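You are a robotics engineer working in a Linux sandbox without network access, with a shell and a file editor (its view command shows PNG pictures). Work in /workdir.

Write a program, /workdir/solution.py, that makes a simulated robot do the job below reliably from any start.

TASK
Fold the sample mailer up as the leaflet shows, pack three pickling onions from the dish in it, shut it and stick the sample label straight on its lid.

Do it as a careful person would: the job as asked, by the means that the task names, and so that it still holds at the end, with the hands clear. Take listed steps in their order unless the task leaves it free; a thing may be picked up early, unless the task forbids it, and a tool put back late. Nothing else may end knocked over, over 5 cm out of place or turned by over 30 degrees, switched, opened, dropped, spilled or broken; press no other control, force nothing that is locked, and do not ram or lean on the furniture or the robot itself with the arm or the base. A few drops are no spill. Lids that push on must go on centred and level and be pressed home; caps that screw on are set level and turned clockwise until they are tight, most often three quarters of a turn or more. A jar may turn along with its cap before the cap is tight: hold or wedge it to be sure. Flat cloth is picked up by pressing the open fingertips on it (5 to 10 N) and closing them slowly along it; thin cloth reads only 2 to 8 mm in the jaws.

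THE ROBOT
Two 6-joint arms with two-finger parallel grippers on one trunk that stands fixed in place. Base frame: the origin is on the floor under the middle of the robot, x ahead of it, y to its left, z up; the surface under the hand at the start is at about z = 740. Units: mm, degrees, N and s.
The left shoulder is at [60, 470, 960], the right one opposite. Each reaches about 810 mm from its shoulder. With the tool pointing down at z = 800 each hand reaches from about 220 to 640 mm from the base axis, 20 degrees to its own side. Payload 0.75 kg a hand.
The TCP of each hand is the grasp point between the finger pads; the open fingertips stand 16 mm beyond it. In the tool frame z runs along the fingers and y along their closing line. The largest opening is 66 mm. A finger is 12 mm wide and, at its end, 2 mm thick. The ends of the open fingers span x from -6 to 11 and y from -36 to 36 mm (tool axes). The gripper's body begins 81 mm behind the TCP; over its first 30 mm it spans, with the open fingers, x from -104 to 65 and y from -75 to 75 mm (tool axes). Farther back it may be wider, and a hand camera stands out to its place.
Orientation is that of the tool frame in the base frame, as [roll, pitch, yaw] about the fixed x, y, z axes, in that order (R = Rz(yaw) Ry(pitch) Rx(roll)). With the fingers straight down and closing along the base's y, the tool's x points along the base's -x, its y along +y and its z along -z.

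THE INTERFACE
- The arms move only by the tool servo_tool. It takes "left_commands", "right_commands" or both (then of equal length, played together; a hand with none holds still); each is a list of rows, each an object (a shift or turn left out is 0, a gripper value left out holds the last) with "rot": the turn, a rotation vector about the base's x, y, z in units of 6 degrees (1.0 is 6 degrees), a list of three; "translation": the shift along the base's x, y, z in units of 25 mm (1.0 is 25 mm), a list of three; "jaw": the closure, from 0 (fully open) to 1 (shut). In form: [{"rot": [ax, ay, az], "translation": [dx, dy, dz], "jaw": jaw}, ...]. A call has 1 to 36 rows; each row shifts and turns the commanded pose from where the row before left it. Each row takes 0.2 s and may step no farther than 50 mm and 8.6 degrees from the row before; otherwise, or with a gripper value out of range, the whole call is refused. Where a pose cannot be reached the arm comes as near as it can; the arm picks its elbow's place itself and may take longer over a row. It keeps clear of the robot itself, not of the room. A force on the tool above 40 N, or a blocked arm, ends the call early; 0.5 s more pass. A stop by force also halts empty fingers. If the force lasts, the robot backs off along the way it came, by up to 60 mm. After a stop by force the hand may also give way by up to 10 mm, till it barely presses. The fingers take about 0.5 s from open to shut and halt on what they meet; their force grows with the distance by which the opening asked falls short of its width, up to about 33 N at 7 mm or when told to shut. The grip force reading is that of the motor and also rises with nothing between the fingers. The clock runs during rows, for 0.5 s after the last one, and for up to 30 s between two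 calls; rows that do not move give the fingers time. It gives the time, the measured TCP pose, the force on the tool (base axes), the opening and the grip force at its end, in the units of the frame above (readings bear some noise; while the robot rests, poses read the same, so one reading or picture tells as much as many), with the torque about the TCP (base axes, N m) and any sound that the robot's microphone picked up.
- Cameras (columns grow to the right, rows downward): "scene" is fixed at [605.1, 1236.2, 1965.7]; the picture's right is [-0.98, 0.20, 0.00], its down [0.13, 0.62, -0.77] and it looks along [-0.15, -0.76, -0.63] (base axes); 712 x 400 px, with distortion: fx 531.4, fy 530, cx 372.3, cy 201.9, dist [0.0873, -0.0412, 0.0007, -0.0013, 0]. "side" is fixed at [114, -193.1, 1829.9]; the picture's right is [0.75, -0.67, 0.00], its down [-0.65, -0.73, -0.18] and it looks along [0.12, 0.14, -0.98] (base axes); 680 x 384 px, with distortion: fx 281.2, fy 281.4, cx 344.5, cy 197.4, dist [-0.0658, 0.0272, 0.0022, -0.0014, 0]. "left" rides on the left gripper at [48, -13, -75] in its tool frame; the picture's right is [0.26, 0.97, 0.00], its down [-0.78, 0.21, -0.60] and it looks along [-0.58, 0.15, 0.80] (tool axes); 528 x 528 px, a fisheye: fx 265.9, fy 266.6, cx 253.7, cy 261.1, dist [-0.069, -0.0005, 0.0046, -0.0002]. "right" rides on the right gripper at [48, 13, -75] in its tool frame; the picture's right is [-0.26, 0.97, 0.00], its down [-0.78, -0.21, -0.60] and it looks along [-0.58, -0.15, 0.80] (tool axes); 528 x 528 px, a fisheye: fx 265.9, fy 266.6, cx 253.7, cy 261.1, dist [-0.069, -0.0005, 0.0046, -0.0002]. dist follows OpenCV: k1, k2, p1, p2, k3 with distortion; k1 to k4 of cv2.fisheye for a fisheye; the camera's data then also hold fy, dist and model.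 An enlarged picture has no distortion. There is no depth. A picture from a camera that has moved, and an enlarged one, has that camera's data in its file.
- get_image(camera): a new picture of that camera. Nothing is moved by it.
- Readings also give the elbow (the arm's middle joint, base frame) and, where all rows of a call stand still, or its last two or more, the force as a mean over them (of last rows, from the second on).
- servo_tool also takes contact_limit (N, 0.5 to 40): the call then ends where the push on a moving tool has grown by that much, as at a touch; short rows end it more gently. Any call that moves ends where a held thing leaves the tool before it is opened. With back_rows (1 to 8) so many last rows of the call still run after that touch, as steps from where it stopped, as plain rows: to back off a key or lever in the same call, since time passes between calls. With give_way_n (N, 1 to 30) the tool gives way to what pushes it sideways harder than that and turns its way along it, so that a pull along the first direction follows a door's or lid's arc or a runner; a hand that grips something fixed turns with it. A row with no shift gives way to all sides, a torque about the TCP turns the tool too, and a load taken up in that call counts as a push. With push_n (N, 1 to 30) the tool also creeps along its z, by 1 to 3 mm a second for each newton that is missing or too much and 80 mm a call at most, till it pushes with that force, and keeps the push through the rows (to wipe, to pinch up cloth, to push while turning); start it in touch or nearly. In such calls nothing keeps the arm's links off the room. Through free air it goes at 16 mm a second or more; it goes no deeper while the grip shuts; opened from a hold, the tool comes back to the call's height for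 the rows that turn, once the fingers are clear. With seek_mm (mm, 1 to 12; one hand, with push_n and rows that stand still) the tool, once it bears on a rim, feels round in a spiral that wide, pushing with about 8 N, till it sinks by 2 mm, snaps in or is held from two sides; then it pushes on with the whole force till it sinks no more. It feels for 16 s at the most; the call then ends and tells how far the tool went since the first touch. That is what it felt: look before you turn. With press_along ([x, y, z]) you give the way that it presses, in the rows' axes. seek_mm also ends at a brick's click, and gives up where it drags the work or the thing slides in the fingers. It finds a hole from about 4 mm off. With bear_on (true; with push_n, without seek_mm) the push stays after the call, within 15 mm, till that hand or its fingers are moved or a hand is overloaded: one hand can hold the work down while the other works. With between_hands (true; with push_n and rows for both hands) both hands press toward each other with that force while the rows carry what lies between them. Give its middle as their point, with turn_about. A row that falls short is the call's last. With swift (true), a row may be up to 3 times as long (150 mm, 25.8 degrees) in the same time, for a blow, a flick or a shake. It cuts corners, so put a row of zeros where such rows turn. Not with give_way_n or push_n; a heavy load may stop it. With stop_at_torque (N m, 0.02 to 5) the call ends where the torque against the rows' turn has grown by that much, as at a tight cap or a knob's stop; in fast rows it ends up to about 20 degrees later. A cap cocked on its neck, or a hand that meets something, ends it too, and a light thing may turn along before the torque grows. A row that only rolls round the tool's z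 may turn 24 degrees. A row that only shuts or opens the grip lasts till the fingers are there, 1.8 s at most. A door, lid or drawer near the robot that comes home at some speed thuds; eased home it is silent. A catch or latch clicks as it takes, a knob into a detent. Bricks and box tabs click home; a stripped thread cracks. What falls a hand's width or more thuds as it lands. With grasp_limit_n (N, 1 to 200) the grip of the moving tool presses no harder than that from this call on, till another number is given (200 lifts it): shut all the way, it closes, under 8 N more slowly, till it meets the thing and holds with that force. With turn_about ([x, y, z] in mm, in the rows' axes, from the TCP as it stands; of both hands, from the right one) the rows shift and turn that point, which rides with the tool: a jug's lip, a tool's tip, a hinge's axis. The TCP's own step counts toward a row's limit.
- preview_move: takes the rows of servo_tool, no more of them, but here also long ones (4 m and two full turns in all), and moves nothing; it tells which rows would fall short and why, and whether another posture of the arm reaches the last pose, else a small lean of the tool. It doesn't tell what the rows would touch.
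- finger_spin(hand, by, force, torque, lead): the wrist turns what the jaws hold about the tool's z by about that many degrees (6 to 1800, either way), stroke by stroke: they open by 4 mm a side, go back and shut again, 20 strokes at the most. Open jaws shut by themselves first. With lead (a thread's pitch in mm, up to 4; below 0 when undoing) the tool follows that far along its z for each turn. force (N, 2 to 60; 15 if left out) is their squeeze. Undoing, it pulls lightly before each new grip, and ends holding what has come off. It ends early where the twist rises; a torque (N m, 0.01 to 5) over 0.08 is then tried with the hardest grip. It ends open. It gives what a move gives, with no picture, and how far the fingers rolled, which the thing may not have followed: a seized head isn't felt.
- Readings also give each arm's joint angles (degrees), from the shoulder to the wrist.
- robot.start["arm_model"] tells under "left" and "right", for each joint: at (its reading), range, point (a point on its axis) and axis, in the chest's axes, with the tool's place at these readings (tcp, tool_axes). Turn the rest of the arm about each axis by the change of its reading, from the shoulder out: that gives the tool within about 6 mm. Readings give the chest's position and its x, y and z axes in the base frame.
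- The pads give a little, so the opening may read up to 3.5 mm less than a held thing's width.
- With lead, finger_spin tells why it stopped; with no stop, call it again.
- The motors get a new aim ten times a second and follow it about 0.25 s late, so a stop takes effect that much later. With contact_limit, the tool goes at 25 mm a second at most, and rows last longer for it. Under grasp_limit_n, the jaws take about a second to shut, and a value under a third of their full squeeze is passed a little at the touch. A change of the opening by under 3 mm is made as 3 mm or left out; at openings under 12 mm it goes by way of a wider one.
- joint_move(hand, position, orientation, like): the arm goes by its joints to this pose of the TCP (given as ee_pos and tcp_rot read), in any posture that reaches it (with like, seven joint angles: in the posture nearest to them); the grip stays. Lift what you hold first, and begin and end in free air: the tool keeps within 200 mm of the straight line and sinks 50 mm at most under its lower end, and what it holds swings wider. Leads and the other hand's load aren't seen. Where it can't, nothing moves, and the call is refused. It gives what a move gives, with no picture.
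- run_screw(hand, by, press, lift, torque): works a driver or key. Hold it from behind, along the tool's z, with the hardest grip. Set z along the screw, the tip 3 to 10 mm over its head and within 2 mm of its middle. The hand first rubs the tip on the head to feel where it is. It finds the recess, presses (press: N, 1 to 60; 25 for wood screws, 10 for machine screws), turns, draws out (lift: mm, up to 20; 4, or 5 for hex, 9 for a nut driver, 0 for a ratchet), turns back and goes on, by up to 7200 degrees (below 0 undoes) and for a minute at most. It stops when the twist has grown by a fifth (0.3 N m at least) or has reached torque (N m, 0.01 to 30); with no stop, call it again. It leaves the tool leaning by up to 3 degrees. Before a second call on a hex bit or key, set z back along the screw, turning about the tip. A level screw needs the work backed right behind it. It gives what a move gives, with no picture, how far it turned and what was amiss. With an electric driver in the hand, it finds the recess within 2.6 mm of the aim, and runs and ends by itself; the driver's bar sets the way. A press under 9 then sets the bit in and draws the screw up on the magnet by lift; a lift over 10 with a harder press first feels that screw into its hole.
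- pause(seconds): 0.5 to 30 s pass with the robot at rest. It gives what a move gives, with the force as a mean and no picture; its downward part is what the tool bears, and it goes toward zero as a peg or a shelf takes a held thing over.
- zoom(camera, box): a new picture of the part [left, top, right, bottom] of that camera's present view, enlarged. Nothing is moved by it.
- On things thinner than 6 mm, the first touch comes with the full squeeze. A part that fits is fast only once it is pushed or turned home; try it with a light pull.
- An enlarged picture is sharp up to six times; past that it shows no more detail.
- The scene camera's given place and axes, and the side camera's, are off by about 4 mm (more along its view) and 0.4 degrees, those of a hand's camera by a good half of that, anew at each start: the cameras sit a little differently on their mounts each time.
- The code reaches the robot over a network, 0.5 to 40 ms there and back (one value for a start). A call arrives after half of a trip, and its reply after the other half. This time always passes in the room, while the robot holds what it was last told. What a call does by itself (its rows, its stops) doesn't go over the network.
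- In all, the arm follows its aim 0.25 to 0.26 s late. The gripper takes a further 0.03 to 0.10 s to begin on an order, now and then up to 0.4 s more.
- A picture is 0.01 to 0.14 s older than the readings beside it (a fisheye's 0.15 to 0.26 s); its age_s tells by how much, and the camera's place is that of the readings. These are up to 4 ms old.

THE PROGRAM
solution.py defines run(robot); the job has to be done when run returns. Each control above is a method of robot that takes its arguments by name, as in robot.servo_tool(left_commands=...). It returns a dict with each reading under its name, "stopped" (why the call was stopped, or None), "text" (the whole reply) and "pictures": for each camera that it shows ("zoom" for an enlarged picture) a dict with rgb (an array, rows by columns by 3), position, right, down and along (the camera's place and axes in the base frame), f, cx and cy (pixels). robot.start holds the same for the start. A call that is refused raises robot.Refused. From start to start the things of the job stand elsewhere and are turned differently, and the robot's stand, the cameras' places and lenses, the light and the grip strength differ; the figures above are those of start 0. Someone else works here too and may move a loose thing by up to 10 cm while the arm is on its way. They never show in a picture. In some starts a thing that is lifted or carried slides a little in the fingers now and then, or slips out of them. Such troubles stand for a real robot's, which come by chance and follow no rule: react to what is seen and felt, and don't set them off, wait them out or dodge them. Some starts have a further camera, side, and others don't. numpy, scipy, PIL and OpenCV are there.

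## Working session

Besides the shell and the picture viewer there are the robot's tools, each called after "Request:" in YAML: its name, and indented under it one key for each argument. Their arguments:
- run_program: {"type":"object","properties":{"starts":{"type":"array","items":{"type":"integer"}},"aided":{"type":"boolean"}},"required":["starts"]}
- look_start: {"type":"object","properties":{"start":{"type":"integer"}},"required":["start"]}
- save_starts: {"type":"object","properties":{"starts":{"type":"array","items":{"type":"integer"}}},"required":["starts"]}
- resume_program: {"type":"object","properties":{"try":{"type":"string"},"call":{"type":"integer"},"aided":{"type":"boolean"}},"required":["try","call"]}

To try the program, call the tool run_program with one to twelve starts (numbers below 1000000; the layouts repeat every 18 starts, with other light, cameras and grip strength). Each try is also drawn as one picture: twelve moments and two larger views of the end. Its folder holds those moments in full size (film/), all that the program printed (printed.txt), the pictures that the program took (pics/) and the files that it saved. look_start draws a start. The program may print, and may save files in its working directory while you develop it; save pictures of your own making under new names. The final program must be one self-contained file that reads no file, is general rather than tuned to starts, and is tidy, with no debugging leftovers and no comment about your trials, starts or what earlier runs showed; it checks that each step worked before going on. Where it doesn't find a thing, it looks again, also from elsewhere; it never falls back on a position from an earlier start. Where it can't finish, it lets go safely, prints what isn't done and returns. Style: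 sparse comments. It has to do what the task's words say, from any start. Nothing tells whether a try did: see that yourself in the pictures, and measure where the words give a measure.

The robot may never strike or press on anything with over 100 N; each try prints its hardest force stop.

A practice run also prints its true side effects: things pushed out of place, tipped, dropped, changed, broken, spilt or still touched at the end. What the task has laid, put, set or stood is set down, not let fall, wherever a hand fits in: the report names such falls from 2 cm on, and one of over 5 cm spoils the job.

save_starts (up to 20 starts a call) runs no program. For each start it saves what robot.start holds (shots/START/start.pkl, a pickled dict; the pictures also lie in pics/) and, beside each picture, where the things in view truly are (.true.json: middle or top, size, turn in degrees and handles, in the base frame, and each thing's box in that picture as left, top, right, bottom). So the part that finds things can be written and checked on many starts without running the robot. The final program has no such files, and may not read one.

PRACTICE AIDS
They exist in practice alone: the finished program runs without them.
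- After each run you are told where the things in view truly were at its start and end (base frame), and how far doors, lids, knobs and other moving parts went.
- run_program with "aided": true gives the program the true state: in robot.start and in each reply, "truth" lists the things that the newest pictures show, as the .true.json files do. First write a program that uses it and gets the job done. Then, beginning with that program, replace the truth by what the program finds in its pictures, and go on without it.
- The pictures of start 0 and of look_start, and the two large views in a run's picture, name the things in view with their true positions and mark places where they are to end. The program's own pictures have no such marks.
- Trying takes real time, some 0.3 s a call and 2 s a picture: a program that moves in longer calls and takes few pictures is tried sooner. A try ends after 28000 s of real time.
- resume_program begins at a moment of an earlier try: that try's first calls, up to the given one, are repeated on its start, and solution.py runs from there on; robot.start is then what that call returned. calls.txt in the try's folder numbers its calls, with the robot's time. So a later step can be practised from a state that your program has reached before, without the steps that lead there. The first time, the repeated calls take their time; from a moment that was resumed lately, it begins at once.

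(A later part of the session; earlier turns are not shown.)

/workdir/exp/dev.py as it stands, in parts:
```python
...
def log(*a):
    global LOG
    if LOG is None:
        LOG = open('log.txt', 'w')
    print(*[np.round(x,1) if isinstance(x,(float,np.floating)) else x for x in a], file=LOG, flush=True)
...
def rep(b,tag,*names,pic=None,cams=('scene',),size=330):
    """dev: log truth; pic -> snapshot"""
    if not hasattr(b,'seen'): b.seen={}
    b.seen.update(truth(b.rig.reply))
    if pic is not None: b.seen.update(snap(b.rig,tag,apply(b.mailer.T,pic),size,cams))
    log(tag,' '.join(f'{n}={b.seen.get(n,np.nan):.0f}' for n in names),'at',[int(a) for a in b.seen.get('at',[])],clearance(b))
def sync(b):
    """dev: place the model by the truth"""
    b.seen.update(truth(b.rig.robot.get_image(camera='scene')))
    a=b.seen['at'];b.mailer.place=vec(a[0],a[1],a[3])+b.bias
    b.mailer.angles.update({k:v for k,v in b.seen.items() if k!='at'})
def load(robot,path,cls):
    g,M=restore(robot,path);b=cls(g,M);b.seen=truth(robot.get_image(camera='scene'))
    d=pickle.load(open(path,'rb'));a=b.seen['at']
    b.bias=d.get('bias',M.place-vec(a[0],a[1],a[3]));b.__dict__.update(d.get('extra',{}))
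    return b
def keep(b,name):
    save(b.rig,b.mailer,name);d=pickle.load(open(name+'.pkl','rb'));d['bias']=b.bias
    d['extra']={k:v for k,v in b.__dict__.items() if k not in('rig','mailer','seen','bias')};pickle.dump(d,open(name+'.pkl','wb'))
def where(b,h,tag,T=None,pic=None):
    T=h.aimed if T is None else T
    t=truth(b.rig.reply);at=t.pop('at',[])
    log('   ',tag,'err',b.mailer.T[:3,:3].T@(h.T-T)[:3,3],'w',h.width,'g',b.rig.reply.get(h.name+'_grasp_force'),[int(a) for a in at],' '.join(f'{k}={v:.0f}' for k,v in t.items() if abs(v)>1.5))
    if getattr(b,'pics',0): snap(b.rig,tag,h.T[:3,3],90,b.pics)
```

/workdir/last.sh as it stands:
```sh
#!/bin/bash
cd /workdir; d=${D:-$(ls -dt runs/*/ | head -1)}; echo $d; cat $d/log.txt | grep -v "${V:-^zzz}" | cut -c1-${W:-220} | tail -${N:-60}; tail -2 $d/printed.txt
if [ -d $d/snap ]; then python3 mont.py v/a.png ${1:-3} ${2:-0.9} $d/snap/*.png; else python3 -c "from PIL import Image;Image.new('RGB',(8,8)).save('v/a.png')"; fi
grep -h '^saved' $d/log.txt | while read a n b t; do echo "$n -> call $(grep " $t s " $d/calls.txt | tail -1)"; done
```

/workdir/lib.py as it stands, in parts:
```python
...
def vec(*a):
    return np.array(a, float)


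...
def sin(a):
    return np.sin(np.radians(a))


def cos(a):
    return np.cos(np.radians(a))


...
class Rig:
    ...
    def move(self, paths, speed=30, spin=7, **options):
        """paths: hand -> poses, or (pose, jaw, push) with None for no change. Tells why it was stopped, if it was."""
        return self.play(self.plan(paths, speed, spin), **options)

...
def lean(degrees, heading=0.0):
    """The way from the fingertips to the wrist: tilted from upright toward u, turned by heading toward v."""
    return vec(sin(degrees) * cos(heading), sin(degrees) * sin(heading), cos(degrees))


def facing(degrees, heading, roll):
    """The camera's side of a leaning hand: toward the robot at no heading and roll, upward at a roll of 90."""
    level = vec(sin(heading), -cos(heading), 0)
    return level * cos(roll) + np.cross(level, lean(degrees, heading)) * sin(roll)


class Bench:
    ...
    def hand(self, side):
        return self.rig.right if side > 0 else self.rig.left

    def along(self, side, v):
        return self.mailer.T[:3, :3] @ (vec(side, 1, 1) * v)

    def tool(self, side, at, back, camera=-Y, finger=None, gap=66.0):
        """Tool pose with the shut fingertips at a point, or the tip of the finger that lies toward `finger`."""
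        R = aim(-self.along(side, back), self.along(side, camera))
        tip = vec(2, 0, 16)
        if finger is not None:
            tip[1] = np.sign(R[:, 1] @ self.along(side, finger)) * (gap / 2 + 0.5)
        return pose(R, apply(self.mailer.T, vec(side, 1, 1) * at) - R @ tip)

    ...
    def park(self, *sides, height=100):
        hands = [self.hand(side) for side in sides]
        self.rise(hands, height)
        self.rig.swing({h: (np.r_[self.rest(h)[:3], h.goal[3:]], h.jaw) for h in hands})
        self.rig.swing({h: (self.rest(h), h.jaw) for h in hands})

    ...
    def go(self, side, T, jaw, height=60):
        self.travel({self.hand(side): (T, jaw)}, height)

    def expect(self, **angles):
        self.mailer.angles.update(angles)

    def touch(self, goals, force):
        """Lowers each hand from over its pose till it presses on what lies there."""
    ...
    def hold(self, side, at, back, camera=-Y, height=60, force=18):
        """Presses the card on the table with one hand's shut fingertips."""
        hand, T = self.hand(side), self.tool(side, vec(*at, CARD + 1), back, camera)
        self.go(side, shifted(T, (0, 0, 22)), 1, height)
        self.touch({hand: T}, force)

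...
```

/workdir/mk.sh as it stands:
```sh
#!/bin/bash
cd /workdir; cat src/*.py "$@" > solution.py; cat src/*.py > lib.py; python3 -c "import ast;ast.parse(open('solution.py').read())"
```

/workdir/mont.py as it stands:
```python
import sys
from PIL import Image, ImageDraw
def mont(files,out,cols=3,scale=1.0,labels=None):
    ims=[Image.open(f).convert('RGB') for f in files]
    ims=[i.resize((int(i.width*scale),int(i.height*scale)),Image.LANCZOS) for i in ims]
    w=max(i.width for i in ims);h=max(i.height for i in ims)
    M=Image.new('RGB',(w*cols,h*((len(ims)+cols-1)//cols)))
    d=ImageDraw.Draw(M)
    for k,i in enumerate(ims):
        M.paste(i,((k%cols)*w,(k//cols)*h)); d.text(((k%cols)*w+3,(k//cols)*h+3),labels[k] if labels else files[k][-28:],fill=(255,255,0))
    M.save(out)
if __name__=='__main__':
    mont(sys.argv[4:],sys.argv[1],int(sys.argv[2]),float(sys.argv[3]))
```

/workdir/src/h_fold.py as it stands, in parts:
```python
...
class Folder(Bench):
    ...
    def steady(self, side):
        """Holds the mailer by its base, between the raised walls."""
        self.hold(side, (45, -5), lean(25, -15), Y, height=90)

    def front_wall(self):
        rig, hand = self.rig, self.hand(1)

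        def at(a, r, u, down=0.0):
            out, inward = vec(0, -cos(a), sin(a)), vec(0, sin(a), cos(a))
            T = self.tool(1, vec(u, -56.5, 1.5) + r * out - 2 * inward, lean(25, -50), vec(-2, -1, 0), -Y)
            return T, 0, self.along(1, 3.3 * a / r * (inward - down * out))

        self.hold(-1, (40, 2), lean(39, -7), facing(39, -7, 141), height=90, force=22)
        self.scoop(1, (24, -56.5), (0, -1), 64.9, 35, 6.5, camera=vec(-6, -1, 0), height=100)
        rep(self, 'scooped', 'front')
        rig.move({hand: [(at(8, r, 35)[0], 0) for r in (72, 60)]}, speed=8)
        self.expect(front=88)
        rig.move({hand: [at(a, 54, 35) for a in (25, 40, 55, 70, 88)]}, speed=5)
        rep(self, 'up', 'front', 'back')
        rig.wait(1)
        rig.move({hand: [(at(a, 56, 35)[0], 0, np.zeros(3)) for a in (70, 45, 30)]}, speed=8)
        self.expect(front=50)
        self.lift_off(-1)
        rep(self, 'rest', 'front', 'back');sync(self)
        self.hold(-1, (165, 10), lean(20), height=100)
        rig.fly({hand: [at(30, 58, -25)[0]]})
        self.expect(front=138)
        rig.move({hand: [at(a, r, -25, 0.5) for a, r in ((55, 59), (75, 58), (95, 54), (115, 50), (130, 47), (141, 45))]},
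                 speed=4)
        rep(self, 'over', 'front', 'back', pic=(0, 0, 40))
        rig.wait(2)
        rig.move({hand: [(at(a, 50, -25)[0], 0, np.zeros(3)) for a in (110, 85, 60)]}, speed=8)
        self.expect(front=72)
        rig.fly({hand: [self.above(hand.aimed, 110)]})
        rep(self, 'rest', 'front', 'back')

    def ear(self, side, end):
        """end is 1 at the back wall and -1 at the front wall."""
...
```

Request:
resume_program:
  try: "036_start7"
  call: 128
  aided: true

```text
start 7: the program ran to its end; ended at 268 s after 64 calls; force stops 0; side effects: ship box is still touched; picture: runs/040_start7/film.png
truly, at the start (base frame, mm): sample mailer middle [338.0, -23.0, 741.0], turned -60.0 degrees; pickling onion middle [272.0, 278.0, 764.0], turned -90.0 degrees; sample mailer inside top [341.0, -21.0, 743.0], turned -60.0 degrees; pickling onion middle [348.0, 272.0, 765.0], turned -90.0 degrees; pickling onion middle [424.0, 277.0, 763.0], turned -90.0 degrees; sample label middle [338.0, -425.0, 815.0], turned -69.0 degrees; sample mailer front wall middle [261.0, -67.0, 741.0], turned to 0.0 degrees (shut 90.0, open 0.0); sample mailer right outer wall middle [403.0, -136.0, 741.0], turned to -0.0 degrees (shut 90.0, open 0.0); sample mailer right front ear middle [322.0, -170.0, 741.0], turned to -0.0 degrees (shut 90.0, open 0.0); dish middle [348.0, 277.0, 749.0], turned -90.0 degrees; sample mailer right wall top middle [421.0, -167.0, 741.0], turned to 0.0 degrees (shut 90.0, open 0.0); sample mailer left back ear middle [353.0, 125.0, 741.0], turned to 0.0 degrees (shut 90.0, open 0.0); sample mailer left lid wing middle [435.0, 162.0, 741.0], turned to 0.0 degrees (shut 90.0, open 0.0); sample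 mailer back wall middle [415.0, 22.0, 741.0], turned to -0.0 degrees (shut 90.0, open 0.0); sample mailer right back ear middle [473.0, -83.0, 741.0], turned to 0.0 degrees (shut 90.0, open 0.0); sample mailer right inner wall middle [439.0, -198.0, 741.0], turned to 0.0 degrees (shut 90.0, open 0.0)
truly, at the end (base frame, mm): sample mailer middle [415.0, -31.0, 741.0], turned -87.0 degrees; pickling onion middle [272.0, 278.0, 764.0], turned -90.0 degrees; sample mailer inside top [419.0, -31.0, 743.0], turned -87.0 degrees; pickling onion middle [348.0, 272.0, 765.0], turned -90.0 degrees; pickling onion middle [424.0, 277.0, 763.0], turned -90.0 degrees; sample label middle [338.0, -425.0, 815.0], turned -69.0 degrees; sample mailer front wall middle [326.0, -35.0, 742.0], turned to 0.3 degrees (shut 90.0, open 0.0); sample mailer left outer wall middle [408.0, 100.0, 742.0], turned to 0.1 degrees (shut 90.0, open 0.0); sample mailer back wall middle [481.0, -28.0, 772.0], turned to 71.3 degrees (shut 90.0, open 0.0); sample mailer left back ear middle [476.0, 92.0, 771.0], turned to -1.1 degrees (shut 90.0, open 0.0); sample mailer left front ear middle [321.0, 85.0, 742.0], turned to 0.1 degrees (shut 90.0, open 0.0); sample mailer left wall top middle [407.0, 136.0, 742.0], turned to 0.6 degrees (shut 90.0, open 0.0); sample mailer right front ear middle [333.0, -155.0, 742.0], turned to 0.3 degrees (shut 90.0, open 0.0); sample mailer lid middle [509.0, -27.0, 855.0], turned to 0.0 degrees (shut 90.0, open 0.0); sample mailer left lid wing middle [504.0, 84.0, 855.0], turned to -0.5 degrees (shut 90.0, open 0.0); sample mailer left inner wall middle [405.0, 171.0, 742.0], turned to -0.0 degrees (shut 90.0, open 0.0)
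truly, parts that move: sample mailer front wall turns from 90 (shut) to 0 (open) degrees: 0 at the start, 0 to 6.5 on the way, 0.3 at the end; sample mailer right outer wall turns from 90 (shut) to 0 (open) degrees: -0 at the start, -0 to 0.6 on the way, 0.6 at the end; sample mailer right front ear turns from 90 (shut) to 0 (open) degrees: -0 at the start, -0 to 0.3 on the way, 0.3 at the end; sample mailer right wall top turns from 90 (shut) to 0 (open) degrees: 0 at the start, 0 to 0.9 on the way, 0.9 at the end; sample mailer left back ear turns from 90 (shut) to 0 (open) degrees: 0 at the start, -1.2 to 0 on the way, -1.1 at the end; sample mailer left lid wing turns from 90 (shut) to 0 (open) degrees: 0 at the start, -0.5 to 0 on the way, -0.5 at the end; sample mailer back wall turns from 90 (shut) to 0 (open) degrees: -0 at the start, -0 to 71.4 on the way, 71.3 at the end; sample mailer right back ear turns from 90 (shut) to 0 (open) degrees: 0 at the start, -1.2 to 0 on the way, -1.2 at the end
```

```bash
cd /workdir && ./last.sh 2 0.7
```

```text
runs/040_start7/
   touch left [7.1 2.5 2.2] xy [ 2.  -0.6] [-4.7  6.2  7.3]
saved s5h t 193.1
F 6.5 tilt 8
   touch right [6.7 3.6 0.9 0.9] xy [0.7 0.5] [-3.4 -4.3  9.3]
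    seat err [ 0.2 -2.9 -0.6] w 59.9 g 4.3 [410, -33, 741, -89, 0] back=71
    a2 err [ 0.5 -3.2 -1.8] w 58.5 g 4.6 [411, -33, 741, -89, 0] back=71
    a5 err [ 0.2 -3.4 -3.1] w 58.5 g 4.4 [411, -33, 741, -89, 0] front=3 back=71
    a9 err [ 0.4 -4.5 -3.9] w 55.5 g 4.5 [411, -33, 741, -89, 0] front=6 back=71
    a14 err [10. 18.  2.] w 42.5 g 0.1 [411, -33, 741, -89, 0] back=71
    a19 err [ 9.4 16.3  1.1] w 12.6 g 0.1 [411, -33, 741, -89, 0] back=71
F 9 tilt 8
   touch right [ 5.1  1.7  0.6 -0.3 -0.3] xy [-0.3 -1.3] [-3.2 -5.1 12.7]
    seat err [ 0.5 -1.9 -0.1] w 62.2 g 6.1 [411, -32, 741, -89, 0] back=71
    a2 err [ 0.5 -2.  -1.9] w 62.2 g 5.8 [411, -32, 741, -89, 0] back=71
    a5 err [ 0.5 -2.1 -3.3] w 61.8 g 5.4 [412, -32, 741, -89, 0] front=2 back=71
    a9 err [ 1.1 -2.5 -4.8] w 58.1 g 4.7 [413, -32, 741, -88, 0] front=4 back=71
    a14 err [12.  24.4  2.3] w 41.1 g 0.0 [413, -32, 741, -88, 0] back=71
    a19 err [13.3 21.6 -1.2] w 26.3 g 0.0 [413, -32, 741, -88, 0] back=71
    a24 err [12.1 19.8 -1. ] w 11.1 g 0.0 [413, -32, 741, -88, 0] back=71
F 7 tilt 15
   touch right [6.5 0.3 0.3 0.3] xy [-0.9 -0.1] [-3.7 -5.7 12. ]
    seat err [ 0.1 -3.7 -1.2] w 58.1 g 4.2 [413, -32, 741, -88, 0] back=71
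    a2 err [ 0.3 -4.3 -3.4] w 55.5 g 5.3 [414, -31, 741, -88, 0] back=71
    a5 err [ 0.2 -4.5 -4.7] w 55.5 g 4.4 [414, -31, 741, -88, 0] front=2 back=71
    a9 err [ 9.2 18.9  2.9] w 38.9 g 0.1 [415, -31, 741, -87, 0] back=71
    a14 err [ 8.9 17.5  1.9] w 23.7 g 0.1 [415, -31, 741, -87, 0] back=71
    a19 err [ 8.9 16.4  1.3] w 7.4 g 0.0 [415, -31, 741, -87, 0] back=71
s5h -> call 140 193.1 s get_image
```

```bash
cd /workdir && cat > exp/e12.py <<'E'

def run(robot):
    self=b=load(robot,'/workdir/runs/040_start7/s5h.pkl',Folder);rig=g=b.rig;L,R=g.hands
    side=1;hinge=(24,-56.5);out=vec(0,-1,0);length=64.9;hand=R;first=True
    for force,tilt,camera,k in ((4.5,8,vec(-6,-1,0),.85),(3.2,8,vec(-6,-1,0),1),(4.5,2,vec(-6,-1,0),1.2),(6,2,vec(-1,0,0),1.2),(5,8,vec(-1,0,0),1.2)):
        log('F',force,'tilt',tilt);sync(b)
        back = out * sin(tilt) + Z * cos(tilt)
        def at(r, a, rise=0.0):
            return self.tool(side, vec(*hinge, 0.3 + rise) + r * (out * cos(a) + Z * sin(a)), back, camera, out)
        def push(a):
            return self.along(side, -k * force * (out * cos(a) + Z * sin(a)))
        self.go(side, at(length + 5, 0, 22), 0, 100 if first else 45);first=False
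        self.touch({hand: at(length + 5, 0)}, 4)
        rig.move({hand: [(at(length, 0), None, push(0) - 4 * Z)]}, speed=3)
        rig.move({hand: [(hand.aimed, 1)] * 5}, grasp_limit_n=force)
        where(self,hand,'seat',at(length,0))
        for a in (5,9,13,17,24,32):
            rig.move({hand: [(at(length, a), None, push(a))]}, speed=2)
            where(self,hand,f'a{a}',at(length,a))
            if hand.width<15 or rig.reply['right_grasp_force']<.5: break
        ok=hand.width>15 and a==32
        rig.move({hand: [(at(length + 6, 32), 0, np.zeros(3)), at(length + 14, 32)]}, speed=4, grasp_limit_n=200)
        if ok: break
E
./mk.sh exp/dev.py exp/e12.py; sed -i "s/{k}={v:.0f}' for k,v in t.items() if abs(v)>1.5/{k}={v:.1f}' for k,v in t.items() if abs(v)>1.5/" exp/dev.py;./mk.sh exp/dev.py exp/e12.py
```

```text
(no output)
```

Request:
resume_program:
  try: "040_start7"
  call: 140
  aided: true

```text
start 7: the program ran to its end; ended at 311 s after 85 calls; force stops 0; side effects: ship box is still touched; picture: runs/041_start7/film.png
truly, at the start (base frame, mm): sample mailer middle [338.0, -23.0, 741.0], turned -60.0 degrees; pickling onion middle [272.0, 278.0, 764.0], turned -90.0 degrees; sample mailer inside top [341.0, -21.0, 743.0], turned -60.0 degrees; pickling onion middle [348.0, 272.0, 765.0], turned -90.0 degrees; pickling onion middle [424.0, 277.0, 763.0], turned -90.0 degrees; sample label middle [338.0, -425.0, 815.0], turned -69.0 degrees; sample mailer front wall middle [261.0, -67.0, 741.0], turned to 0.0 degrees (shut 90.0, open 0.0); sample mailer right outer wall middle [403.0, -136.0, 741.0], turned to -0.0 degrees (shut 90.0, open 0.0); sample mailer right front ear middle [322.0, -170.0, 741.0], turned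 to -0.0 degrees (shut 90.0, open 0.0); dish middle [348.0, 277.0, 749.0], turned -90.0 degrees; sample mailer right wall top middle [421.0, -167.0, 741.0], turned to 0.0 degrees (shut 90.0, open 0.0); sample mailer left back ear middle [353.0, 125.0, 741.0], turned to 0.0 degrees (shut 90.0, open 0.0); sample mailer left lid wing middle [435.0, 162.0, 741.0], turned to 0.0 degrees (shut 90.0, open 0.0); sample mailer back wall middle [415.0, 22.0, 741.0], turned to -0.0 degrees (shut 90.0, open 0.0); sample mailer right back ear middle [473.0, -83.0, 741.0], turned to 0.0 degrees (shut 90.0, open 0.0); sample mailer right inner wall middle [439.0, -198.0, 741.0], turned to 0.0 degrees (shut 90.0, open 0.0)
truly, at the end (base frame, mm): sample mailer middle [414.0, -31.0, 741.0], turned -88.0 degrees; pickling onion middle [272.0, 278.0, 764.0], turned -90.0 degrees; sample mailer inside top [418.0, -31.0, 743.0], turned -88.0 degrees; pickling onion middle [348.0, 272.0, 765.0], turned -90.0 degrees; pickling onion middle [424.0, 277.0, 763.0], turned -90.0 degrees; sample label middle [338.0, -425.0, 815.0], turned -69.0 degrees; sample mailer front wall middle [325.0, -35.0, 741.0], turned to 0.0 degrees (shut 90.0, open 0.0); sample mailer left outer wall middle [409.0, 99.0, 742.0], turned to 0.8 degrees (shut 90.0, open 0.0); sample mailer back wall middle [481.0, -29.0, 772.0], turned to 71.3 degrees (shut 90.0, open 0.0); sample mailer left back ear middle [476.0, 91.0, 771.0], turned to -1.0 degrees (shut 90.0, open 0.0); sample mailer left front ear middle [322.0, 85.0, 742.0], turned to 0.1 degrees (shut 90.0, open 0.0); sample mailer right front ear middle [332.0, -155.0, 742.0], turned to 0.3 degrees (shut 90.0, open 0.0); sample mailer left wall top middle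 [407.0, 135.0, 742.0], turned to 0.5 degrees (shut 90.0, open 0.0); sample mailer lid middle [509.0, -27.0, 855.0], turned to -0.0 degrees (shut 90.0, open 0.0); sample mailer left lid wing middle [505.0, 83.0, 855.0], turned to -0.4 degrees (shut 90.0, open 0.0); sample mailer left inner wall middle [406.0, 170.0, 743.0], turned to -0.1 degrees (shut 90.0, open 0.0)
truly, parts that move: sample mailer front wall turns from 90 (shut) to 0 (open) degrees: 0 at the start, 0 to 9.7 on the way, 0 at the end; sample mailer right outer wall turns from 90 (shut) to 0 (open) degrees: -0 at the start, -0 to 0.3 on the way, 0.3 at the end; sample mailer right front ear turns from 90 (shut) to 0 (open) degrees: -0 at the start, -0 to 0.3 on the way, 0.3 at the end; sample mailer right wall top turns from 90 (shut) to 0 (open) degrees: 0 at the start, 0 to 0.9 on the way, 0.9 at the end; sample mailer left back ear turns from 90 (shut) to 0 (open) degrees: 0 at the start, -1.2 to 0 on the way, -1 at the end; sample mailer left lid wing turns from 90 (shut) to 0 (open) degrees: 0 at the start, -0.5 to 0 on the way, -0.4 at the end; sample mailer back wall turns from 90 (shut) to 0 (open) degrees: -0 at the start, -0 to 71.4 on the way, 71.3 at the end; sample mailer right back ear turns from 90 (shut) to 0 (open) degrees: 0 at the start, -1.2 to 0 on the way, -1.2 at the end
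```

```bash
cd /workdir && ./last.sh 2 0.7 | sed 's/back=71...//; s/\[4[01].*, 0\]//'
```

```text
runs/041_start7/
F 4.5 tilt 8
   touch right [7.1 3.1 0.7 0.6] xy [-0.2  1.8] [-3.1 -6.5  9. ]
    seat err [-1.6 -3.7 -0.3] w 59.2 g 2.7  back=71.3
    a5 err [-1.4 -4.9 -1.9] w 56.2 g 3.4  front=4.2 back=71.3
    a9 err [-1.5 -5.1 -3.3] w 55.9 g 3.7  front=6.9 back=71.3
    a13 err [ 7.6 13.9  2.1] w 40.0 g 0.2  back=71.3
F 3.2 tilt 8
   touch right [7.8 1.3 0.4 0.1 0.1] xy [1.2 1.1] [-1.8 -3.9 12.5]
    seat err [ 0.2 -2.8 -0.1] w 61.0 g 2.6  back=71.3
    a5 err [ 0.  -3.2 -0.9] w 61.0 g 2.0  front=4.4 back=71.3
    a9 err [ 6.  10.8  2.8] w 47.4 g 0.0  back=71.3
F 4.5 tilt 2
   touch right [7.1 2.7 0.3 0.2] xy [-0.8  2.1] [-5.5 -9.6  8.6]
    seat err [-2.  -2.8  0.1] w 62.5 g 3.5  back=71.3
    a5 err [-2.2 -2.9 -1.4] w 62.5 g 3.9  front=3.9 back=71.3
    a9 err [-2.3 -3.4 -3. ] w 62.2 g 3.1  front=6.7 back=71.3
    a13 err [ 8.1 16.7  1.9] w 48.1 g 0.1  back=71.3
F 6 tilt 2
   touch right [ 7.2  1.  -0.1 -0.2 -0.2] xy [0.2 0.4] [-4.2 -4.9 15.4]
    seat err [-0.4  0.2 -0. ] w 65.5 g 7.4  back=71.3
    a5 err [-0.5 -0.7 -1.2] w 64.4 g 4.0  front=3.9 back=71.3
    a9 err [-0.2 -1.7 -2.2] w 61.4 g 4.7  front=6.9 back=71.2
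    a13 err [-0.4 -2.2 -4.3] w 61.4 g 3.9  front=9.2 back=71.2
    a17 err [10.6 21.   1.4] w 35.1 g 0.0  back=71.3
F 5 tilt 8
   touch right [ 4.6  2.3  0.  -0.1 -0.1] xy [-1.3 -1. ] [-4.2 -6.7 11. ]
    seat err [ 0.4 -1.7  0.1] w 62.2 g 4.2  back=71.3
    a5 err [ 0.7 -2.2 -4. ] w 61.8 g 3.4  front=1.8 back=71.3
    a9 err [ 0.3 -2.6 -4. ] w 61.8 g 3.3  front=6.0 back=71.3
    a13 err [ 0.3 -2.9 -3.9] w 61.8 g 3.5  front=9.7 back=71.3
    a17 err [ 9.2 17.   2.5] w 50.7 g 0.1  back=71.3
```

```bash
cd /workdir
python3 - <<'E'
s=open('src/h_fold.py').read()
a=s.index("    def front_wall");b=s.index("        self.expect(front=88)")
s=s[:a]+'''    def rock(self, side, degrees):
        """Tips the mailer back by its lid, which lifts all of its front off the table."""
        def at(a):
            a = self.mailer.angles["back"] + a
            return self.tool(side, vec(55, 56.5 + 130 * cos(a) - 6, 1.5 + 130 * sin(a)), lean(40, -50), facing(40, -50, 90))

        self.go(side, at(9), 1, 120)
        self.rig.move({self.hand(side): [at(0), at(-degrees)]}, speed=6)
        return [at(0), at(12)]

    def front_wall(self):
        rig, hand = self.rig, self.hand(1)

        def tool(u, v, w, tilt=25):
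            return self.tool(1, vec(u, v, w), lean(tilt, -50), vec(-2, -1, 0), -Y)

        def at(a, r, u, down=0.0):
            out, inward = vec(0, -cos(a), sin(a)), vec(0, sin(a), cos(a))
            return tool(*vec(u, -56.5, 1.5) + r * out - 2 * inward), 0, self.along(1, 3.3 * a / r * (inward - down * out))

        release = self.rock(-1, 11)
        rep(self, 'rocked', 'front', 'back')
        self.go(1, tool(45, -132, 38, 35), 0, 100)
        rig.move({hand: [tool(38, -120, 12, 35), tool(35, -105, 4, 35)]}, speed=6)
        rep(self, 'under', 'front', 'back', pic=(0, 0, 40))
        rig.move({self.hand(-1): release}, speed=8)
        self.hold(-1, (40, 2), lean(39, -7), facing(39, -7, 141), height=90, force=22)
        rep(self, 'pressed', 'front', 'back', pic=(0, 0, 40))
'''+s[b:]
open('src/h_fold.py','w').write(s)
E
cat > exp/e12.py <<'E'

def run(robot):
    b=load(robot,'/workdir/runs/036_start7/s5.pkl',Folder);g=b.rig;L,R=g.hands;b.expect(back=71)
    b.front_wall();b.park(-1);sync(b);keep(b,'s6')
    b.steady(1)
    b.ear(-1,-1);b.ear(-1,1);rep(b,'end',pic=(0,0,40));keep(b,'s7')
E
./mk.sh exp/dev.py exp/e12.py;  LIM=4 python3 dry.py
```

```text
  ! front_wall>rock 871 l:fing-lid -6, left q7 172
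FAIL OutOfReach("the right hand can't reach [299. -71. 840.]")
   1050 b.front_wall();b.park(-1);sync(b);keep(b,'s6')
   873 self.go(1, tool(45, -132, 38, 35), 0, 100)
   760 self.travel({self.hand(side): (T, jaw)}, height)
   568 raise OutOfReach(f"the {self.name} hand can't reach {np.round(target[:3, 3])}")
```

```bash
cd /workdir && sed -i 's/facing(40, -50, 90))/facing(40, -50, -90))/; s/vec(-2, -1, 0), -Y)/vec(2, 1, 0), -Y)/' src/h_fold.py && ./mk.sh exp/dev.py exp/e12.py;  LIM=4 python3 dry.py
```

```text
  ! front_wall>rock 871 l:fing-lid -6
  ! front_wall 874 right step 2 q6 14
  ! front_wall 880 r:fing-front -5, right step 20 q6 14
  ! ear 912 l:fing-frontearL 3
  ! ear 919 l:fing-frontearL -6
  ! ear 912 l:fing-backearL -2
  ! ear 919 l:fing-backearL -6
```

```bash
cd /workdir && sed -i 's/lean(tilt, -50), vec(2, 1, 0)/lean(tilt, -70), vec(3, 1, 0)/; s/tilt=25/tilt=20/; s/-132, 38, 35)/-130, 36, 28)/; s/-120, 12, 35), tool(35, -105, 4, 35)/-118, 12, 28), tool(35, -105, 4, 28)/' src/h_fold.py && ./mk.sh exp/dev.py exp/e12.py;  LIM=8 python3 dry.py | grep -v ' ear '
```

```text
  ! front_wall>rock 871 l:fing-lid -6
  ! front_wall 880 r:fing-front -5
  ! front_wall 890 r:fing-front 7
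```

Request:
resume_program:
  try: "036_start7"
  call: 128
  aided: true

```text
start 7: the program ran to its end; ended at 305 s after 78 calls; force stops 0; side effects: ship box is still touched; picture: runs/042_start7/film.png
truly, at the start (base frame, mm): sample mailer middle [338.0, -23.0, 741.0], turned -60.0 degrees; pickling onion middle [272.0, 278.0, 764.0], turned -90.0 degrees; sample mailer inside top [341.0, -21.0, 743.0], turned -60.0 degrees; pickling onion middle [348.0, 272.0, 765.0], turned -90.0 degrees; pickling onion middle [424.0, 277.0, 763.0], turned -90.0 degrees; sample label middle [338.0, -425.0, 815.0], turned -69.0 degrees; sample mailer front wall middle [261.0, -67.0, 741.0], turned to 0.0 degrees (shut 90.0, open 0.0); sample mailer right outer wall middle [403.0, -136.0, 741.0], turned to -0.0 degrees (shut 90.0, open 0.0); sample mailer right front ear middle [322.0, -170.0, 741.0], turned to -0.0 degrees (shut 90.0, open 0.0); dish middle [348.0, 277.0, 749.0], turned -90.0 degrees; sample mailer right wall top middle [421.0, -167.0, 741.0], turned to 0.0 degrees (shut 90.0, open 0.0); sample mailer left back ear middle [353.0, 125.0, 741.0], turned to 0.0 degrees (shut 90.0, open 0.0); sample mailer left lid wing middle [435.0, 162.0, 741.0], turned to 0.0 degrees (shut 90.0, open 0.0); sample mailer back wall middle [415.0, 22.0, 741.0], turned to -0.0 degrees (shut 90.0, open 0.0); sample mailer right back ear middle [473.0, -83.0, 741.0], turned to 0.0 degrees (shut 90.0, open 0.0); sample mailer right inner wall middle [439.0, -198.0, 741.0], turned to 0.0 degrees (shut 90.0, open 0.0)
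truly, at the end (base frame, mm): sample mailer middle [428.0, -19.0, 741.0], turned -89.0 degrees; pickling onion middle [272.0, 278.0, 764.0], turned -90.0 degrees; sample mailer inside top [432.0, -19.0, 743.0], turned -89.0 degrees; pickling onion middle [348.0, 272.0, 765.0], turned -90.0 degrees; pickling onion middle [424.0, 277.0, 763.0], turned -90.0 degrees; sample label middle [338.0, -425.0, 815.0], turned -69.0 degrees; sample mailer left wall top middle [423.0, 148.0, 742.0], turned to 0.0 degrees (shut 90.0, open 0.0); sample mailer left back ear middle [468.0, 86.0, 778.0], turned to 69.5 degrees (shut 90.0, open 0.0); sample mailer left inner wall middle [423.0, 183.0, 742.0], turned to 0.4 degrees (shut 90.0, open 0.0); sample mailer left outer wall middle [424.0, 112.0, 741.0], turned to 0.0 degrees (shut 90.0, open 0.0); sample mailer right outer wall middle [431.0, -150.0, 741.0], turned to 0.0 degrees (shut 90.0, open 0.0); sample mailer back wall middle [494.0, -17.0, 773.0], turned to 73.2 degrees (shut 90.0, open 0.0); sample mailer front wall middle [339.0, -21.0, 742.0], turned to 1.0 degrees (shut 90.0, open 0.0); sample mailer right back ear middle [497.0, -137.0, 771.0], turned to -1.1 degrees (shut 90.0, open 0.0); sample mailer right front ear middle [343.0, -141.0, 742.0], turned to 0.2 degrees (shut 90.0, open 0.0); sample mailer left lid wing middle [516.0, 94.0, 856.0], turned to -0.4 degrees (shut 90.0, open 0.0)
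truly, parts that move: sample mailer front wall turns from 90 (shut) to 0 (open) degrees: 0 at the start, 0 to 2.6 on the way, 1 at the end; sample mailer right outer wall turns from 90 (shut) to 0 (open) degrees: -0 at the start, -0 to -0 on the way, 0 at the end; sample mailer right front ear turns from 90 (shut) to 0 (open) degrees: -0 at the start, -0 to 0.3 on the way, 0.2 at the end; sample mailer right wall top turns from 90 (shut) to 0 (open) degrees: 0 at the start, 0 to 0.9 on the way, 0.7 at the end; sample mailer left back ear turns from 90 (shut) to 0 (open) degrees: 0 at the start, -3.5 to 129.5 on the way, 69.5 at the end; sample mailer left lid wing turns from 90 (shut) to 0 (open) degrees: 0 at the start, -0.5 to 0 on the way, -0.4 at the end; sample mailer back wall turns from 90 (shut) to 0 (open) degrees: -0 at the start, -0 to 73.4 on the way, 73.2 at the end; sample mailer right back ear turns from 90 (shut) to 0 (open) degrees: 0 at the start, -1.1 to 0 on the way, -1.1 at the end
```

```bash
cd /workdir && V=touch ./last.sh 2 0.7
```

```text
runs/042_start7/
rocked front=nan back=67 at [409, -31, 748, -90, 6] 
under front=0 back=67 at [424, -28, 745, -90, 3] 
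pressed front=2 back=67 at [428, -27, 741, -89, 0] 
up front=1 back=67 at [428, -27, 741, -89, 0] 
rest front=1 back=67 at [426, -24, 741, -89, 0] hands 39
over front=1 back=67 at [427, -25, 742, -89, 0] hands 24
rest front=1 back=67 at [427, -25, 742, -89, 0] 
saved s6 t 257.0
frontearL frontearL=0 front=1 back=67 at [428, -19, 741, -89, 0] 
rest frontearL=0 front=1 back=67 at [428, -19, 741, -89, 0] 
backearL backearL=128 front=1 back=73 at [428, -19, 741, -89, 0] 
rest backearL=70 front=1 back=73 at [428, -19, 741, -89, 0] 
end  at [428, -19, 741, -89, 0] 
saved s7 t 304.5
s6 -> call 177 257.0 s servo_tool
s7 -> call 206 304.5 s zoom
```

View /workdir/v/a.png

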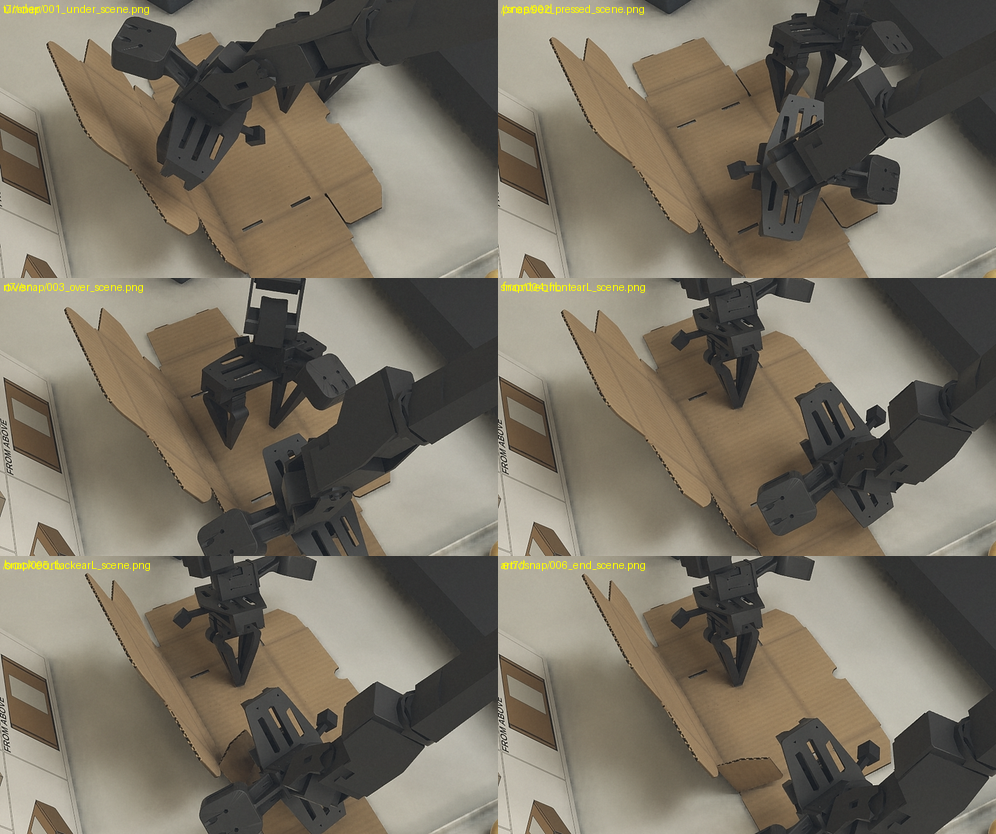

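```bash
cd /workdir && sed -i 's/self.rock(-1, 11)/self.rock(-1, 21)/; s/at(0), at(-degrees)\]/at(0), at(-degrees \/ 2), at(-degrees)]/; s/return \[at(0), at(12)\]/return [at(-degrees \/ 2), at(0), at(12)]/' src/h_fold.py && ./mk.sh exp/dev.py exp/e12.py;  LIM=8 python3 dry.py | grep -v ' ear '
```

```text
  ! front_wall>rock 871 l:fing-lid -7, l:fing-wingL -6
  ! front_wall 876 l:fing-lid -6
  ! front_wall 880 r:fing-front -5
  ! front_wall 890 r:fing-front 7
```

Request:
resume_program:
  try: "036_start7"
  call: 128
  aided: true

```text
start 7: the program ran to its end; ended at 311 s after 84 calls; force stops 0; side effects: ship box is still touched; picture: runs/043_start7/film.png
truly, at the start (base frame, mm): sample mailer middle [338.0, -23.0, 741.0], turned -60.0 degrees; pickling onion middle [272.0, 278.0, 764.0], turned -90.0 degrees; sample mailer inside top [341.0, -21.0, 743.0], turned -60.0 degrees; pickling onion middle [348.0, 272.0, 765.0], turned -90.0 degrees; pickling onion middle [424.0, 277.0, 763.0], turned -90.0 degrees; sample label middle [338.0, -425.0, 815.0], turned -69.0 degrees; sample mailer front wall middle [261.0, -67.0, 741.0], turned to 0.0 degrees (shut 90.0, open 0.0); sample mailer right outer wall middle [403.0, -136.0, 741.0], turned to -0.0 degrees (shut 90.0, open 0.0); sample mailer right front ear middle [322.0, -170.0, 741.0], turned to -0.0 degrees (shut 90.0, open 0.0); dish middle [348.0, 277.0, 749.0], turned -90.0 degrees; sample mailer right wall top middle [421.0, -167.0, 741.0], turned to 0.0 degrees (shut 90.0, open 0.0); sample mailer left back ear middle [353.0, 125.0, 741.0], turned to 0.0 degrees (shut 90.0, open 0.0); sample mailer left lid wing middle [435.0, 162.0, 741.0], turned to 0.0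 degrees (shut 90.0, open 0.0); sample mailer back wall middle [415.0, 22.0, 741.0], turned to -0.0 degrees (shut 90.0, open 0.0); sample mailer right back ear middle [473.0, -83.0, 741.0], turned to 0.0 degrees (shut 90.0, open 0.0); sample mailer right inner wall middle [439.0, -198.0, 741.0], turned to 0.0 degrees (shut 90.0, open 0.0)
truly, at the end (base frame, mm): sample mailer middle [415.0, -28.0, 741.0], turned -86.0 degrees; pickling onion middle [272.0, 278.0, 764.0], turned -90.0 degrees; sample mailer inside top [419.0, -28.0, 743.0], turned -86.0 degrees; pickling onion middle [348.0, 272.0, 765.0], turned -90.0 degrees; pickling onion middle [424.0, 277.0, 763.0], turned -90.0 degrees; sample label middle [338.0, -425.0, 815.0], turned -69.0 degrees; sample mailer left wall top middle [404.0, 138.0, 742.0], turned to -0.8 degrees (shut 90.0, open 0.0); sample mailer left inner wall middle [402.0, 174.0, 742.0], turned to 0.9 degrees (shut 90.0, open 0.0); sample mailer left back ear middle [451.0, 80.0, 778.0], turned to 66.3 degrees (shut 90.0, open 0.0); sample mailer left outer wall middle [406.0, 103.0, 742.0], turned to 0.1 degrees (shut 90.0, open 0.0); sample mailer right outer wall middle [424.0, -159.0, 741.0], turned to 0.0 degrees (shut 90.0, open 0.0); sample mailer back wall middle [481.0, -24.0, 773.0], turned to 73.7 degrees (shut 90.0, open 0.0); sample mailer front wall middle [326.0, -34.0, 742.0], turned to 0.1 degrees (shut 90.0, open 0.0); sample mailer right back ear middle [488.0, -143.0, 771.0], turned to -1.1 degrees (shut 90.0, open 0.0); sample mailer left lid wing middle [498.0, 89.0, 857.0], turned to -0.4 degrees (shut 90.0, open 0.0); sample mailer right front ear middle [335.0, -154.0, 742.0], turned to 0.2 degrees (shut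 90.0, open 0.0)
truly, parts that move: sample mailer front wall turns from 90 (shut) to 0 (open) degrees: 0 at the start, 0 to 10.7 on the way, 0.1 at the end; sample mailer right outer wall turns from 90 (shut) to 0 (open) degrees: -0 at the start, -0 to -0 on the way, 0 at the end; sample mailer right front ear turns from 90 (shut) to 0 (open) degrees: -0 at the start, -0 to 0.3 on the way, 0.2 at the end; sample mailer right wall top turns from 90 (shut) to 0 (open) degrees: 0 at the start, 0 to 0.9 on the way, 0.7 at the end; sample mailer left back ear turns from 90 (shut) to 0 (open) degrees: 0 at the start, -5.5 to 123.8 on the way, 66.3 at the end; sample mailer left lid wing turns from 90 (shut) to 0 (open) degrees: 0 at the start, -0.5 to 0 on the way, -0.4 at the end; sample mailer back wall turns from 90 (shut) to 0 (open) degrees: -0 at the start, -0 to 73.7 on the way, 73.7 at the end; sample mailer right back ear turns from 90 (shut) to 0 (open) degrees: 0 at the start, -1.1 to 0 on the way, -1.1 at the end
```

```bash
cd /workdir && V=touch ./last.sh 2 0.7
```

```text
runs/043_start7/
rocked front=nan back=67 at [411, -31, 757, -90, 15] 
under front=0 back=67 at [411, -31, 757, -90, 16] 
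pressed front=11 back=66 at [418, -32, 741, -86, 0] 
up front=0 back=66 at [418, -32, 741, -86, 0] 
rest front=0 back=66 at [416, -29, 741, -86, 0] 
over front=0 back=66 at [417, -31, 742, -87, 0] hands 27
rest front=0 back=66 at [417, -31, 742, -87, 0] 
saved s6 t 258.5
frontearL frontearL=0 front=0 back=67 at [415, -28, 741, -86, 0] 
rest frontearL=0 front=0 back=67 at [415, -28, 741, -86, 0] 
backearL backearL=123 front=0 back=74 at [415, -28, 741, -86, 0] 
rest backearL=66 front=0 back=74 at [415, -28, 741, -86, 0] 
end  at [415, -28, 741, -86, 0] 
saved s7 t 310.9
s6 -> call 179 258.5 s get_image
s7 -> call 212 310.9 s zoom
```

View /workdir/v/a.png

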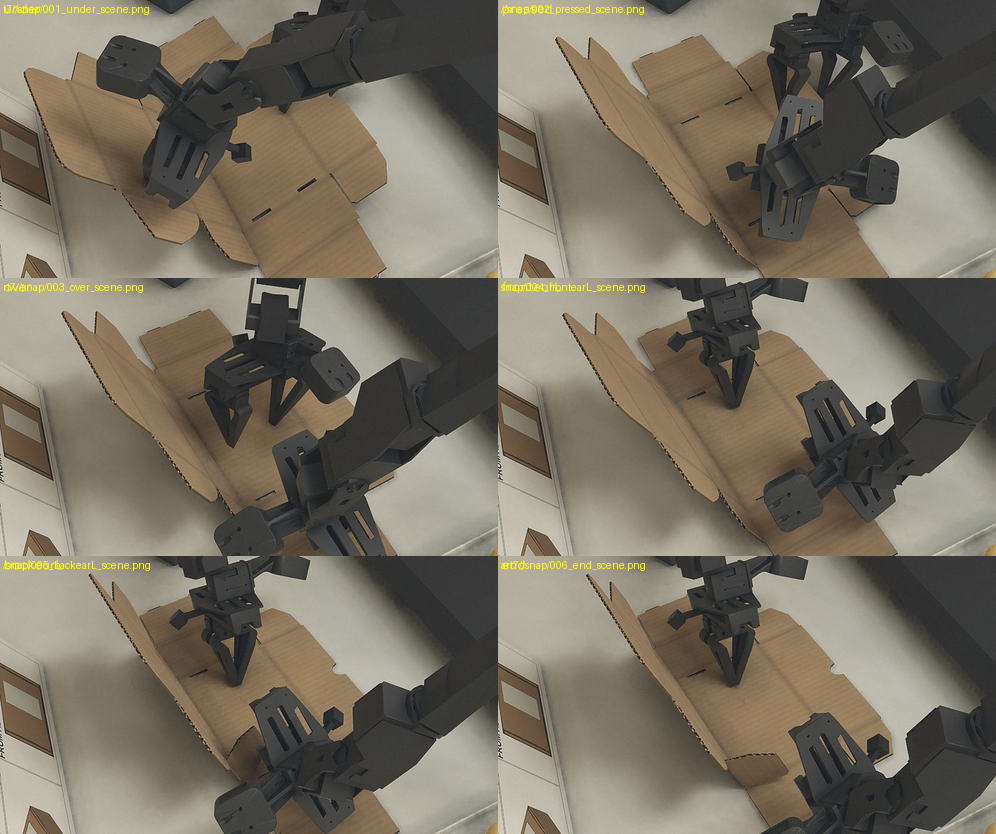

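```bash
cd /workdir && python3 - <<'E'
s=open('src/h_fold.py').read()
s=s.replace("self.rock(-1, 21)","self.rock(-1, 23)").replace("tool(35, -105, 4, 28)]","tool(35, -93, 5, 28)]").replace("tool(38, -118, 12, 28)","tool(38, -115, 14, 28)")
s=s.replace("return tool(*vec(u, -56.5, 1.5) + r * out - 2 * inward), 0,","return tool(*vec(u, -56.5, 1.5) + r * out - 2 * inward, np.interp(a, (30, 90), (28, 20))), 0,").replace("w, tilt=20)","w, tilt)")
s=s.replace("[at(a, 54, 35) for a in (25, 40, 55, 70, 88)]","[at(a, r, 35) for a, r in ((15, 34), (35, 36), (55, 44), (72, 50), (92, 52))]")
s=s.replace("(at(a, 56, 35)[0], 0, np.zeros(3)) for a in (70, 45, 30)","(at(a, 54, 35)[0], 0, np.zeros(3)) for a in (70, 45, 20)").replace("at(30, 58, -25)[0]","at(20, 54, -25)[0]")
s=s.replace("((55, 59), (75, 58), (95, 54), (115, 50), (130, 47), (141, 45))","((45, 56), (75, 56), (95, 53), (115, 50), (130, 47), (141, 45))").replace("front=50","front=45")
open('src/h_fold.py','w').write(s)
s=open('exp/e12.py').read()
s=s.replace("    b.steady","    if b.seen.get('front',70)<50: return\n    b.steady")
open('exp/e12.py','w').write(s)
E
./mk.sh exp/dev.py exp/e12.py;  LIM=8 python3 dry.py | grep -v ' ear '
```

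```text
  ! front_wall>rock 871 l:rail-tuck 8, l:fing-lid -7, l:fing-wingL -6
  ! front_wall 876 l:fing-wingL -7
  ! front_wall 880 r:fing-front -1
  ! front_wall 883 r:fing-front -4
  ! front_wall 890 r:fing-front 7
```

Request:
resume_program:
  try: "036_start7"
  call: 128
  aided: true

```text
start 7: the program ran to its end; ended at 312 s after 84 calls; force stops 0; side effects: ship box is still touched; picture: runs/044_start7/film.png
truly, at the start (base frame, mm): sample mailer middle [338.0, -23.0, 741.0], turned -60.0 degrees; pickling onion middle [272.0, 278.0, 764.0], turned -90.0 degrees; sample mailer inside top [341.0, -21.0, 743.0], turned -60.0 degrees; pickling onion middle [348.0, 272.0, 765.0], turned -90.0 degrees; pickling onion middle [424.0, 277.0, 763.0], turned -90.0 degrees; sample label middle [338.0, -425.0, 815.0], turned -69.0 degrees; sample mailer front wall middle [261.0, -67.0, 741.0], turned to 0.0 degrees (shut 90.0, open 0.0); sample mailer right outer wall middle [403.0, -136.0, 741.0], turned to -0.0 degrees (shut 90.0, open 0.0); sample mailer right front ear middle [322.0, -170.0, 741.0], turned to -0.0 degrees (shut 90.0, open 0.0); dish middle [348.0, 277.0, 749.0], turned -90.0 degrees; sample mailer right wall top middle [421.0, -167.0, 741.0], turned to 0.0 degrees (shut 90.0, open 0.0); sample mailer left back ear middle [353.0, 125.0, 741.0], turned to 0.0 degrees (shut 90.0, open 0.0); sample mailer left lid wing middle [435.0, 162.0, 741.0], turned to 0.0 degrees (shut 90.0, open 0.0); sample mailer back wall middle [415.0, 22.0, 741.0], turned to -0.0 degrees (shut 90.0, open 0.0); sample mailer right back ear middle [473.0, -83.0, 741.0], turned to 0.0 degrees (shut 90.0, open 0.0); sample mailer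 right inner wall middle [439.0, -198.0, 741.0], turned to 0.0 degrees (shut 90.0, open 0.0)
truly, at the end (base frame, mm): sample mailer middle [423.0, -28.0, 741.0], turned -83.0 degrees; pickling onion middle [272.0, 278.0, 764.0], turned -90.0 degrees; sample mailer inside top [427.0, -28.0, 743.0], turned -83.0 degrees; pickling onion middle [348.0, 272.0, 765.0], turned -90.0 degrees; pickling onion middle [424.0, 277.0, 763.0], turned -90.0 degrees; sample label middle [338.0, -425.0, 815.0], turned -69.0 degrees; sample mailer left wall top middle [402.0, 138.0, 742.0], turned to -0.2 degrees (shut 90.0, open 0.0); sample mailer left back ear middle [453.0, 81.0, 778.0], turned to 67.7 degrees (shut 90.0, open 0.0); sample mailer left inner wall middle [397.0, 172.0, 742.0], turned to 1.0 degrees (shut 90.0, open 0.0); sample mailer right outer wall middle [439.0, -158.0, 741.0], turned to 0.0 degrees (shut 90.0, open 0.0); sample mailer left outer wall middle [406.0, 102.0, 742.0], turned to 0.0 degrees (shut 90.0, open 0.0); sample mailer front wall middle [358.0, -36.0, 772.0], turned to 73.8 degrees (shut 90.0, open 0.0); sample mailer right front ear middle [371.0, -155.0, 771.0], turned to -4.8 degrees (shut 90.0, open 0.0); sample mailer back wall middle [488.0, -20.0, 773.0], turned to 72.8 degrees (shut 90.0, open 0.0); sample mailer left front ear middle [369.0, 66.0, 778.0], turned to 79.2 degrees (shut 90.0, open 0.0); sample mailer right back ear middle [503.0, -139.0, 771.0], turned to -1.1 degrees (shut 90.0, open 0.0)
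truly, parts that move: sample mailer front wall turns from 90 (shut) to 0 (open) degrees: 0 at the start, 0 to 145.2 on the way, 73.8 at the end; sample mailer right outer wall turns from 90 (shut) to 0 (open) degrees: -0 at the start, -0 to -0 on the way, 0 at the end; sample mailer right front ear turns from 90 (shut) to 0 (open) degrees: -0 at the start, -4.8 to 0.3 on the way, -4.8 at the end; sample mailer right wall top turns from 90 (shut) to 0 (open) degrees: 0 at the start, 0 to 0.9 on the way, 0.6 at the end; sample mailer left back ear turns from 90 (shut) to 0 (open) degrees: 0 at the start, -1.2 to 126.3 on the way, 67.7 at the end; sample mailer left lid wing turns from 90 (shut) to 0 (open) degrees: 0 at the start, -0.5 to 0 on the way, -0.4 at the end; sample mailer back wall turns from 90 (shut) to 0 (open) degrees: -0 at the start, -0 to 72.8 on the way, 72.8 at the end; sample mailer right back ear turns from 90 (shut) to 0 (open) degrees: 0 at the start, -1.1 to 0 on the way, -1.1 at the end
```

```bash
cd /workdir && V=touch ./last.sh 2 0.7
```

```text
runs/044_start7/
rocked front=nan back=66 at [412, -31, 758, -90, 17] 
under front=0 back=66 at [412, -31, 759, -90, 17] 
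pressed front=17 back=66 at [422, -33, 741, -84, 0] 
up front=79 back=66 at [422, -33, 741, -84, 0] l:lump-frontearL 10
rest front=40 back=66 at [420, -30, 741, -84, 0] 
over front=141 back=66 at [425, -33, 741, -83, 0] hands 31
rest front=80 back=66 at [425, -33, 742, -83, 0] 
saved s6 t 259.9
frontearL frontearL=146 front=74 back=66 at [423, -28, 741, -83, 0] 
rest frontearL=79 front=74 back=66 at [423, -28, 741, -83, 0] 
backearL backearL=126 front=74 back=73 at [423, -28, 741, -83, 0] 
rest backearL=68 front=74 back=73 at [423, -28, 741, -83, 0] 
end  at [423, -28, 741, -83, 0] 
saved s7 t 311.7
s6 -> call 180 259.9 s get_image
s7 -> call 212 311.7 s zoom
```

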